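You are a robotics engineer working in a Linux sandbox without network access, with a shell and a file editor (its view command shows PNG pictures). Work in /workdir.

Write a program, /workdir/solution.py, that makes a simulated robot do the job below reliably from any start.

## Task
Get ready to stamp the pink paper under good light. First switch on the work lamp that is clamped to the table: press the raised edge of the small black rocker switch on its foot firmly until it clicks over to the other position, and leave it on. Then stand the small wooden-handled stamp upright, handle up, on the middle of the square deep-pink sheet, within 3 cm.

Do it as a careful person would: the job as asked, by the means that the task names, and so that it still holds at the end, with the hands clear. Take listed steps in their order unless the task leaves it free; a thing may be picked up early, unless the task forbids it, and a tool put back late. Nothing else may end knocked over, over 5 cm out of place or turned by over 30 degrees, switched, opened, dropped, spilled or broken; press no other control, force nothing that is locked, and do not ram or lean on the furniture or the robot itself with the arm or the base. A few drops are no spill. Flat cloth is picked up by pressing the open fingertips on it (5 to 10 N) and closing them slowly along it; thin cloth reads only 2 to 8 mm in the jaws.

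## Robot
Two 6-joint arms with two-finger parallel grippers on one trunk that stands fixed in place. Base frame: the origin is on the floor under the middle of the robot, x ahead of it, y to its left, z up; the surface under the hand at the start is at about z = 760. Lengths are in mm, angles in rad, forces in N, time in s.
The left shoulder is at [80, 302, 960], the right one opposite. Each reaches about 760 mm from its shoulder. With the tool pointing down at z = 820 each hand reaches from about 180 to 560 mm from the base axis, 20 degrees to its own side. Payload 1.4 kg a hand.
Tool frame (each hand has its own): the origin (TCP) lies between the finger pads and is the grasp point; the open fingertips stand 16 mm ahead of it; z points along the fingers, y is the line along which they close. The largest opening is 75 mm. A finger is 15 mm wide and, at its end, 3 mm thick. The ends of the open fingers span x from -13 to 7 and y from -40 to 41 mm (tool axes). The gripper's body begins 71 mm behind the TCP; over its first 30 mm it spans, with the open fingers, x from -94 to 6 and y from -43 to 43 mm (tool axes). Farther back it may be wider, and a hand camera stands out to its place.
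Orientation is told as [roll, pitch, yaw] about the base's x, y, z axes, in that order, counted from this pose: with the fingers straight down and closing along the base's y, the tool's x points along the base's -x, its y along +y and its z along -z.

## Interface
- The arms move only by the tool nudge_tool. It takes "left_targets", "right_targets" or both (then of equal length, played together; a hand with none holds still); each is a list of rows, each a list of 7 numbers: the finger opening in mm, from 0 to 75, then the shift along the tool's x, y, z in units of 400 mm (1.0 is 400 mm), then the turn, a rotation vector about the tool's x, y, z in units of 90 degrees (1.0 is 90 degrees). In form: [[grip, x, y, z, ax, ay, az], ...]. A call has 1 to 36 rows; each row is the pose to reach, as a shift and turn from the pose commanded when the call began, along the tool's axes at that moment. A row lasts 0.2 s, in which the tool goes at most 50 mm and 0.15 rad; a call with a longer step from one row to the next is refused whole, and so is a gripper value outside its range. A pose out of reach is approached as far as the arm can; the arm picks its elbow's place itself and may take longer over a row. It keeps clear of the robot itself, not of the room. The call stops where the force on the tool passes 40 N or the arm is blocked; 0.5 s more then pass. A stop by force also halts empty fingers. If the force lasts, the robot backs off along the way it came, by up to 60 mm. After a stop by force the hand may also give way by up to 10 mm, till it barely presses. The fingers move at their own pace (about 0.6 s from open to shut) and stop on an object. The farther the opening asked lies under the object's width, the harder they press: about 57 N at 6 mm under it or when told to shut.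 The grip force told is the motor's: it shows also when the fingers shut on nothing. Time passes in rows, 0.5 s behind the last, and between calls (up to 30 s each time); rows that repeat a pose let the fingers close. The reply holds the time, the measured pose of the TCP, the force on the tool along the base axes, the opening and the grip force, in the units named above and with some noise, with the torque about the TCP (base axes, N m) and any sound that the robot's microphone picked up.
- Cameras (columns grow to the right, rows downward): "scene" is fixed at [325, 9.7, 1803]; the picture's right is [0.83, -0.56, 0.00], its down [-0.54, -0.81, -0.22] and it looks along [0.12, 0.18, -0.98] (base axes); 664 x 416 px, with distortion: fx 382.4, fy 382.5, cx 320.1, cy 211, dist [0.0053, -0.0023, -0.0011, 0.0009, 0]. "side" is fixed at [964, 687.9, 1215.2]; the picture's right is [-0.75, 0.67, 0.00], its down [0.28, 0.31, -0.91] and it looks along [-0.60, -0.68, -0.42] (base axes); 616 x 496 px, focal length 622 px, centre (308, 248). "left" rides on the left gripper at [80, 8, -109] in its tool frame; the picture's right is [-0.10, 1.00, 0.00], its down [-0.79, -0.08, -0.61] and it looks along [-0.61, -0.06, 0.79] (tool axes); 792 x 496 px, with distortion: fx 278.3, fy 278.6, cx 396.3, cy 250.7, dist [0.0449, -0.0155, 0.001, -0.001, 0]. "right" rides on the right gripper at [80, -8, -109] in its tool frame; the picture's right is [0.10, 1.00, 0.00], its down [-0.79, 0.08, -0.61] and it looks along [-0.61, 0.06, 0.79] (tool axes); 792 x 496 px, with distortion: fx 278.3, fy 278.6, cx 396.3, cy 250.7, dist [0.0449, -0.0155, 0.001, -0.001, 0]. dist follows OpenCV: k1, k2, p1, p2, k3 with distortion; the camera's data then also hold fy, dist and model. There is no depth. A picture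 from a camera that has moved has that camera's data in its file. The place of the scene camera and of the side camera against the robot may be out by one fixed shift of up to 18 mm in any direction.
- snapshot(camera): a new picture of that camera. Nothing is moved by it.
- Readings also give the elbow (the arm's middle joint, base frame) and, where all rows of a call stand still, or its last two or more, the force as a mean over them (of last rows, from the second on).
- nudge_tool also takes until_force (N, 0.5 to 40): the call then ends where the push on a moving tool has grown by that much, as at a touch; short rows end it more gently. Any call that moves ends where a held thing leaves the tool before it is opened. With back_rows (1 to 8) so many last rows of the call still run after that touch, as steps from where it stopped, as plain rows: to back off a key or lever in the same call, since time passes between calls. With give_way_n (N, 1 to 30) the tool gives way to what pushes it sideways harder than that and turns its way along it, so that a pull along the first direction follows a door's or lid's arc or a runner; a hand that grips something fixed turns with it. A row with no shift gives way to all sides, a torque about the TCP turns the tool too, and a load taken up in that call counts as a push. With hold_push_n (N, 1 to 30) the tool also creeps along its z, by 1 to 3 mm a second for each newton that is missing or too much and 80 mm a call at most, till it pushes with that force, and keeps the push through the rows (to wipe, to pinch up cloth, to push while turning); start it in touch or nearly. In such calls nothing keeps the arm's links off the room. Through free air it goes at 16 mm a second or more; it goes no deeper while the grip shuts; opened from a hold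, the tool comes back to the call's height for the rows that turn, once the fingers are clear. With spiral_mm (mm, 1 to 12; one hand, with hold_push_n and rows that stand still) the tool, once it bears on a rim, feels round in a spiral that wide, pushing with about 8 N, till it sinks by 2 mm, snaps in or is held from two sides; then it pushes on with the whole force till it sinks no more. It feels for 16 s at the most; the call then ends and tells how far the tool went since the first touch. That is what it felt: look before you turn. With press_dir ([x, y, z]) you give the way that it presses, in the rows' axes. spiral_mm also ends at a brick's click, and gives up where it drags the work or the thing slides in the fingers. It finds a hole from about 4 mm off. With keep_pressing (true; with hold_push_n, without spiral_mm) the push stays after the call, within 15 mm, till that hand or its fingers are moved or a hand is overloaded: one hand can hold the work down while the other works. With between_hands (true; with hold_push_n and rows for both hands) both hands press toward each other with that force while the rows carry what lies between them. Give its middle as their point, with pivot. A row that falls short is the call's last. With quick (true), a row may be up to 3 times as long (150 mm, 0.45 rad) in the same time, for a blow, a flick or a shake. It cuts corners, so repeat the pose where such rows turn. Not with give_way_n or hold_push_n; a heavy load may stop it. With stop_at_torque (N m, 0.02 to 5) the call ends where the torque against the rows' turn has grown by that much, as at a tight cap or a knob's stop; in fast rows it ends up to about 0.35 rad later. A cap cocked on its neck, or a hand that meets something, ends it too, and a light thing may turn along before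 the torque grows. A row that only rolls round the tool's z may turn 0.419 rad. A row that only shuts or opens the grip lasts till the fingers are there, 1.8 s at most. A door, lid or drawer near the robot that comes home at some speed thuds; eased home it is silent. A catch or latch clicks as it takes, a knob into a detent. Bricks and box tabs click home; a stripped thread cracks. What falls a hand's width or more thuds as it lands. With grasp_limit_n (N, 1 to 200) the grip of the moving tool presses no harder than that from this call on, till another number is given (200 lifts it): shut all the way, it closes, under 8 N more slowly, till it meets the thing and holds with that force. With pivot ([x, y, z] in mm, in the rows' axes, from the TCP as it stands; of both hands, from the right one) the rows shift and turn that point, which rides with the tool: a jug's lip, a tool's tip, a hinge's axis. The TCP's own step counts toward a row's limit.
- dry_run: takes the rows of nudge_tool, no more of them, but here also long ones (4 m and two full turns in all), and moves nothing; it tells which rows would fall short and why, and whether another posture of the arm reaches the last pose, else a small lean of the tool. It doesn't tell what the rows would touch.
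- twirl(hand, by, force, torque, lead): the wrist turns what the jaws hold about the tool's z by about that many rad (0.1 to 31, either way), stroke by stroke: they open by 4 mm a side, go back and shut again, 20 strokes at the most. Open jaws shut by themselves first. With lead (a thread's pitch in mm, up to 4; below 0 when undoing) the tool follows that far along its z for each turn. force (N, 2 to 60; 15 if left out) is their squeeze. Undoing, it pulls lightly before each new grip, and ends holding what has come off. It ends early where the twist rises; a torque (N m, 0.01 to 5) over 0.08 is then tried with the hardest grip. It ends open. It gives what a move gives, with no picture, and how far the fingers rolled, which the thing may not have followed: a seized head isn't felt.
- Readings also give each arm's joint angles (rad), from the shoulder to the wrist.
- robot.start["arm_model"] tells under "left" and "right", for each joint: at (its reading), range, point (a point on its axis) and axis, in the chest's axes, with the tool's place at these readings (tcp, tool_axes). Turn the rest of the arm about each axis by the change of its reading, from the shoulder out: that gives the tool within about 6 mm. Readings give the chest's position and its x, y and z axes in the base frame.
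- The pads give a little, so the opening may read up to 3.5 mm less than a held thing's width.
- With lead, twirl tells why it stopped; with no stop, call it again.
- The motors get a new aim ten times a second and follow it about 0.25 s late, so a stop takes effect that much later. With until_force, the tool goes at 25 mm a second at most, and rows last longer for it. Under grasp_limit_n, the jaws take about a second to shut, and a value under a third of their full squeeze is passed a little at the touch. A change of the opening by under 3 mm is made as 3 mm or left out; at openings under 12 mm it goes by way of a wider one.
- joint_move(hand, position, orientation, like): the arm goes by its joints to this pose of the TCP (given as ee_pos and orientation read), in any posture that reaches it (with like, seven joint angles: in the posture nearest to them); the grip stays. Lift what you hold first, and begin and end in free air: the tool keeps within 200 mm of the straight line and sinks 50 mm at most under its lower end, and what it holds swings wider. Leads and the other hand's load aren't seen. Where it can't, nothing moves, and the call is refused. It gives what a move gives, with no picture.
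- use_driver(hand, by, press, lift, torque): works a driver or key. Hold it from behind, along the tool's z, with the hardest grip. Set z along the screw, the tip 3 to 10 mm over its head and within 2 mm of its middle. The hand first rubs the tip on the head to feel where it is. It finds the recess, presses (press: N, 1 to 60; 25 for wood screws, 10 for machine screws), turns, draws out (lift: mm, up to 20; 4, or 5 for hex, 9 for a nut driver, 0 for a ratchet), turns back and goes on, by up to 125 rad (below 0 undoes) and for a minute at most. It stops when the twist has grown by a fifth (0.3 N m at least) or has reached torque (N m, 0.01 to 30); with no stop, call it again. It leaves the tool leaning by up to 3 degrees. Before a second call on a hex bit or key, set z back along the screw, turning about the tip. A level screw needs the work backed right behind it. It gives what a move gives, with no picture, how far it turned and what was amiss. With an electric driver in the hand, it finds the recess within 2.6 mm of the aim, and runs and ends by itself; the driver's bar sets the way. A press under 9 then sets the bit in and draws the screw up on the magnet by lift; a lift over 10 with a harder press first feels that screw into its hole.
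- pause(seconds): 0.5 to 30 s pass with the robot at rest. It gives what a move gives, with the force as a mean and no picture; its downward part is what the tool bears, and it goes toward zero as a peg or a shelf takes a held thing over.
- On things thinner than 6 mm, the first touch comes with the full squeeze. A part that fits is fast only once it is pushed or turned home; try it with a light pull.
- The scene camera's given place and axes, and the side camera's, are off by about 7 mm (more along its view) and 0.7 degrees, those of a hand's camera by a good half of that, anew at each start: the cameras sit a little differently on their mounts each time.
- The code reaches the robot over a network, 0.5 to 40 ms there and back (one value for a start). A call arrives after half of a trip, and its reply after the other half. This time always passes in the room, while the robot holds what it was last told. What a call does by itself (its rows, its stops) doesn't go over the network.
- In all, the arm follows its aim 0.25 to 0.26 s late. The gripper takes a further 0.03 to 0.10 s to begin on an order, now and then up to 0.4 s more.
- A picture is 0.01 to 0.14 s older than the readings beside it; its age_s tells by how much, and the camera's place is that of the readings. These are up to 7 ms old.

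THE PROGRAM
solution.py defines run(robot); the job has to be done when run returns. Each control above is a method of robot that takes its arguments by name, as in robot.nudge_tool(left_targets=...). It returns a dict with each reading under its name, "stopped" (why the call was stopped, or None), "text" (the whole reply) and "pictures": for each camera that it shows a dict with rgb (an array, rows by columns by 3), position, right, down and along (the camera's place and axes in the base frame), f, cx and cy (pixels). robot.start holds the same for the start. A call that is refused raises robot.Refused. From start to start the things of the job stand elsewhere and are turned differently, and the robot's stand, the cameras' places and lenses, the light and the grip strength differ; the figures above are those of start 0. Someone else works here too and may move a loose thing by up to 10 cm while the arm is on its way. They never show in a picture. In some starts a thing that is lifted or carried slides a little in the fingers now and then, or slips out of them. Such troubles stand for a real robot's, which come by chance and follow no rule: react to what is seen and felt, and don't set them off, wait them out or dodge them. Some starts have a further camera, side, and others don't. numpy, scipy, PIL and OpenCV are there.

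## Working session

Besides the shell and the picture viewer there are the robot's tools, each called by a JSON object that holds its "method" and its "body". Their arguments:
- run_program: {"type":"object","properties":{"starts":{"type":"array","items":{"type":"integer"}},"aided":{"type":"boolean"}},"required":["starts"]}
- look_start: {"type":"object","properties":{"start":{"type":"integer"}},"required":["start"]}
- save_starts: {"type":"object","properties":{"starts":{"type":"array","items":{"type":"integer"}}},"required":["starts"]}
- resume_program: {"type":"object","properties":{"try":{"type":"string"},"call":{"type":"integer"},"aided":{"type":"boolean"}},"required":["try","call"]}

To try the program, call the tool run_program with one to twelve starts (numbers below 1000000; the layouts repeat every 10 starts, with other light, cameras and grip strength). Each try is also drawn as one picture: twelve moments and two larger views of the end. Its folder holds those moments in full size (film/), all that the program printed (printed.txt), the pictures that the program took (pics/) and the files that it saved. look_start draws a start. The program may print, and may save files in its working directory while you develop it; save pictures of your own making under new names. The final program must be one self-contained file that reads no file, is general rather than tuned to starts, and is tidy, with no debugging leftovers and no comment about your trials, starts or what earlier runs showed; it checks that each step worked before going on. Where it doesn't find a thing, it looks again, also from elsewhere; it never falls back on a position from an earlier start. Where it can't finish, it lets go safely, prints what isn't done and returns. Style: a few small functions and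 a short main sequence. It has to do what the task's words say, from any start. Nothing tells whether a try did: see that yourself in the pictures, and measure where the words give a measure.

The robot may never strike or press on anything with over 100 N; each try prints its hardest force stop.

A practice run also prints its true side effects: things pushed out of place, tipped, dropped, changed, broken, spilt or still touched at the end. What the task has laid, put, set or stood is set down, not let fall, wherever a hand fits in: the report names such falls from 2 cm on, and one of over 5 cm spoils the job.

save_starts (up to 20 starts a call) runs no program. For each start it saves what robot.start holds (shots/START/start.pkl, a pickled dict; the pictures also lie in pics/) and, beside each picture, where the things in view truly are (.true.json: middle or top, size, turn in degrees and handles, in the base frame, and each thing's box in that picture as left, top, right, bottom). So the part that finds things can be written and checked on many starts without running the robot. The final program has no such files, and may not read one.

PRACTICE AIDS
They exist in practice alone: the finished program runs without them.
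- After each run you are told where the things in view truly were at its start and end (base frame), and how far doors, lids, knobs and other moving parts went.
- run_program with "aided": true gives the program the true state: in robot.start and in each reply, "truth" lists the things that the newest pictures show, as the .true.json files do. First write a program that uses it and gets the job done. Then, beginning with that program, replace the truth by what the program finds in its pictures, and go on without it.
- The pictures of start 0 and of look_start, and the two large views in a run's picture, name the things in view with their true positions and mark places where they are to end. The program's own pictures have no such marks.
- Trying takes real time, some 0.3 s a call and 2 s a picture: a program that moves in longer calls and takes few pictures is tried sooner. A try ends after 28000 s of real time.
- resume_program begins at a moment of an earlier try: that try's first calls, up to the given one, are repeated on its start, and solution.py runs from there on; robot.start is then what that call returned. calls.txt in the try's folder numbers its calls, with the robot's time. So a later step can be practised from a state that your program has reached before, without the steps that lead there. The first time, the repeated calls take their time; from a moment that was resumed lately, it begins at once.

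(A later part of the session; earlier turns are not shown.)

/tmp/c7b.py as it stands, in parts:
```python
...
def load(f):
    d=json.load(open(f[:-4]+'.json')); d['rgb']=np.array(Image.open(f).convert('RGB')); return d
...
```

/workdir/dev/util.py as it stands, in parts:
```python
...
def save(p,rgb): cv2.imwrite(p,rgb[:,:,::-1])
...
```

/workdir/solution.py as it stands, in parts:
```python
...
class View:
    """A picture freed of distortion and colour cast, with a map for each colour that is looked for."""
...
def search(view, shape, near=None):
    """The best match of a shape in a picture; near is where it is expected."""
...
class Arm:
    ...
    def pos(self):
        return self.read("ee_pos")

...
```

```bash
cd /workdir && cmp solution.py dev/final_v2.py && echo same && for s in $(seq 2000 2009); do echo "== $s: $(cmp solution.py runs/029_start$s/solution.py && echo same file) $(cat runs/029_start$s/printed.txt)"; done
python3 - <<'E'
import glob, json, sys, numpy as np
from PIL import Image, ImageDraw
sys.path.insert(0,'/workdir'); sys.dont_write_bytecode=True
import solution as S
T={2000:((768,216),(773,209),(770,210)),2001:((618,57),(621,59),(620,60)),2002:((617,69),(621,60),(620,60)),2003:((714,-36),(725,-40),(720,-40)),2004:((719,-135),(721,-140),(720,-140)),2005:((617,70),(621,60),(620,60)),2006:((720,-139),(725,-151),(720,-140)),2007:((672,8),(666,20),(670,10)),2008:((619,116),(621,102),(620,110)),2009:((621,115),(620,111),(620,110))}
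for s,(a,b,c) in T.items(): print(s,'stamp off middle',round(np.hypot(*np.subtract(a,b)),1),'sheet moved',round(np.hypot(*np.subtract(c,b)),1))
for s in (2005,2008):
    for f in sorted(glob.glob(f'runs/029_start{s}/pics/*_scene.png')):
        d=json.load(open(f[:-4]+'.json')); d['rgb']=np.array(Image.open(f).convert('RGB'))
        t=S.search(S.View(d),S.STAMP); print(s,f[-13:],t.pos.round(),round(float(t.score),2))
ims=[]
for s in T:
    f=sorted(glob.glob(f'runs/029_start{s}/film/*.png'))[-1]
    im=Image.open(f).convert('RGB').resize((560,350),Image.LANCZOS)
    ImageDraw.Draw(im).text((4,4),str(s),fill=(255,0,0)); ims.append(np.array(im))
for f in sorted(glob.glob('runs/029_start2008/pics/*_scene.png'))[-2:]:
    im=Image.open(f).convert('RGB').resize((560,350),Image.LANCZOS)
    ImageDraw.Draw(im).text((4,4),'2008 '+f[-13:],fill=(255,0,0)); ims.append(np.array(im))
Image.fromarray(np.vstack([np.hstack(ims[i:i+3]) for i in range(0,12,3)])).save('dev/ends_029.png')
E
```

```text
same
== 2000: same file 
== 2001: same file 
== 2002: same file 
== 2003: same file 
== 2004: same file 
== 2005: same file 
== 2006: same file 
== 2007: same file 
== 2008: same file stand_stamp: the stamp is not where it was seen
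== 2009: same file 
2000 stamp off middle 8.6 sheet moved 3.2
2001 stamp off middle 3.6 sheet moved 1.4
2002 stamp off middle 9.8 sheet moved 1.0
2003 stamp off middle 11.7 sheet moved 5.0
2004 stamp off middle 5.4 sheet moved 1.0
2005 stamp off middle 10.8 sheet moved 1.0
2006 stamp off middle 13.0 sheet moved 12.1
2007 stamp off middle 13.4 sheet moved 10.8
2008 stamp off middle 14.1 sheet moved 8.1
2009 stamp off middle 4.1 sheet moved 1.0
2005 000_scene.png [319. 116. 759.] 0.81
2005 005_scene.png [319. 116. 759.] 0.79
2005 042_scene.png [319. 116. 759.] 0.81
2008 000_scene.png [387.  91. 759.] 0.75
2008 003_scene.png [387.  91. 759.] 0.75
2008 031_scene.png [387.  91. 759.] 0.72
2008 036_scene.png [305.  69. 758.] 0.71
```

View /workdir/dev/ends_029.png

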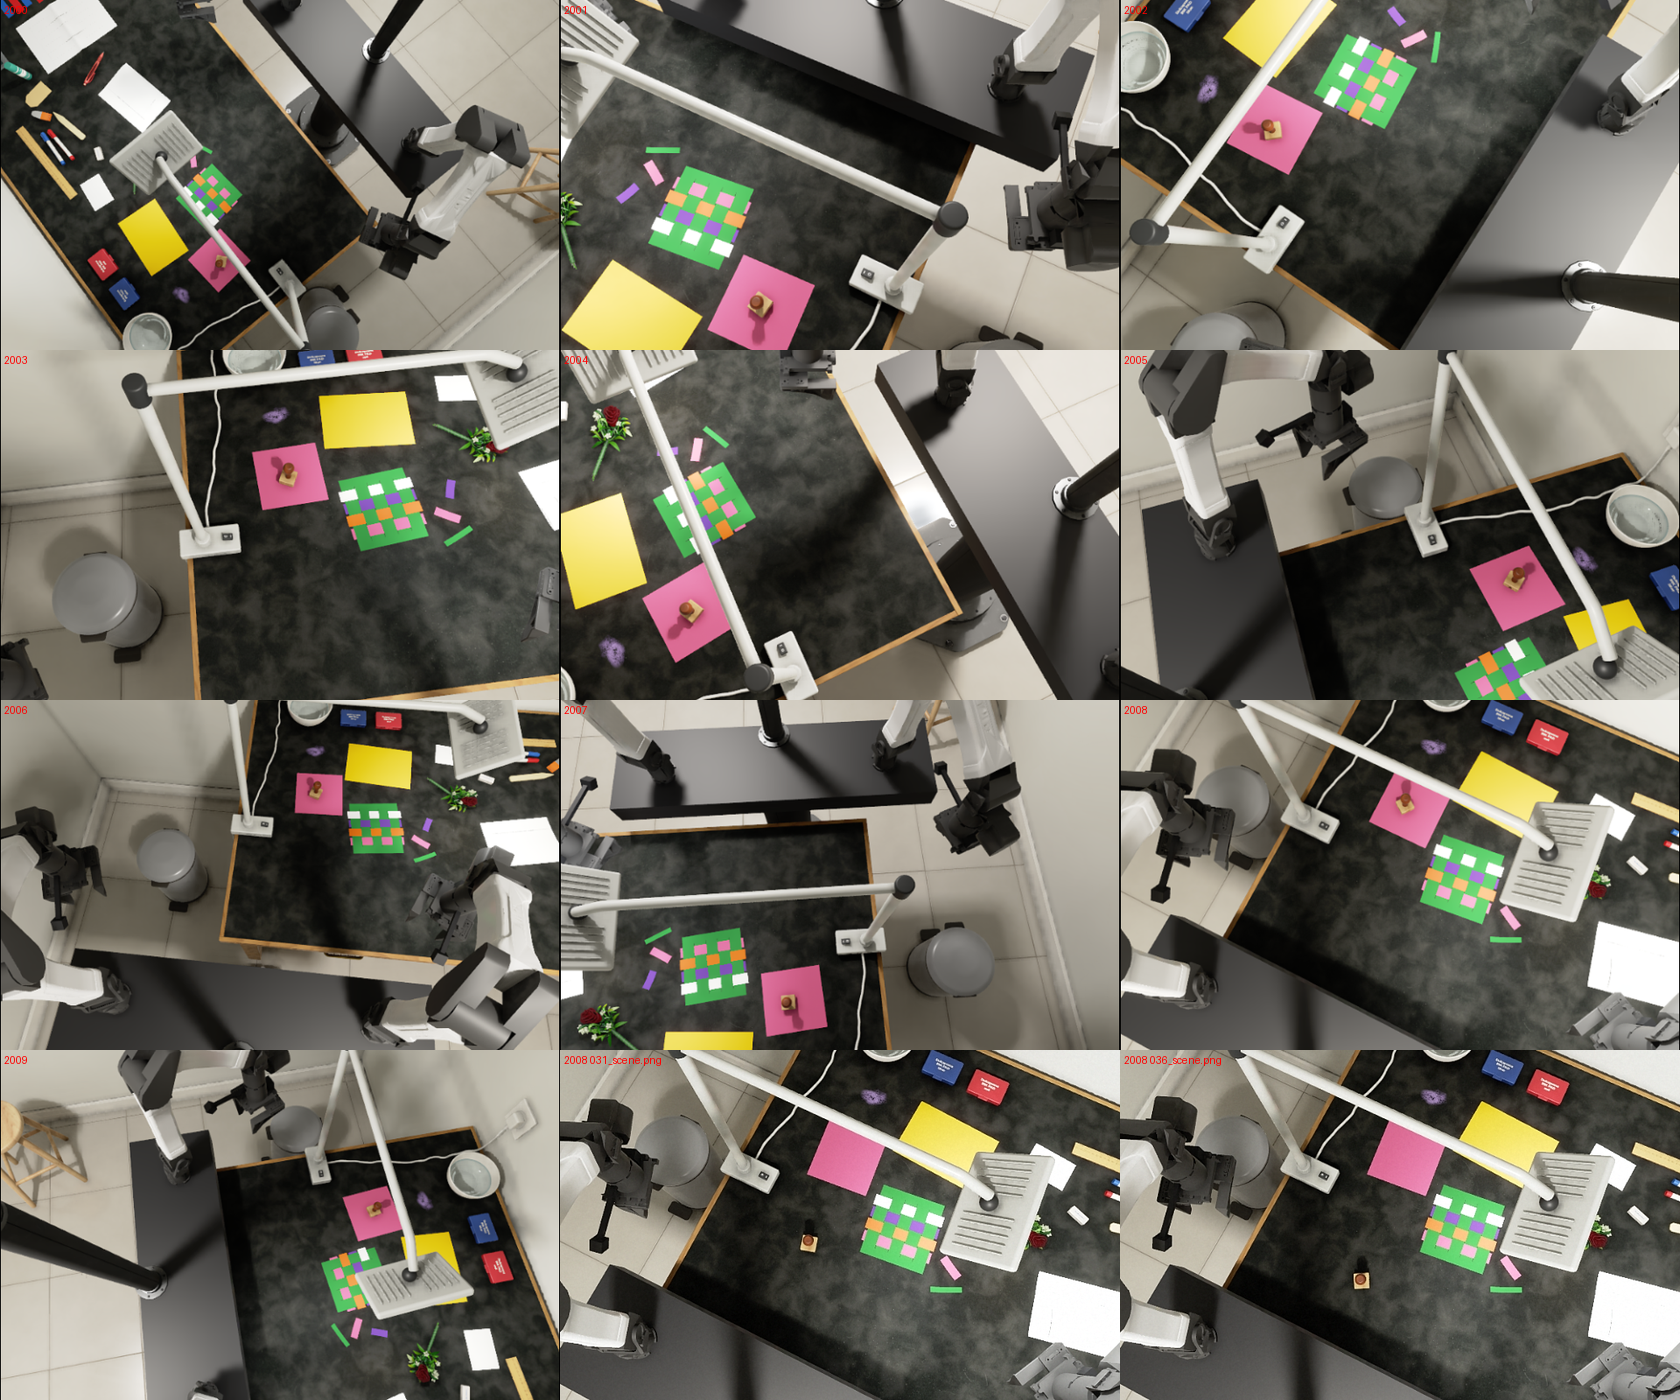

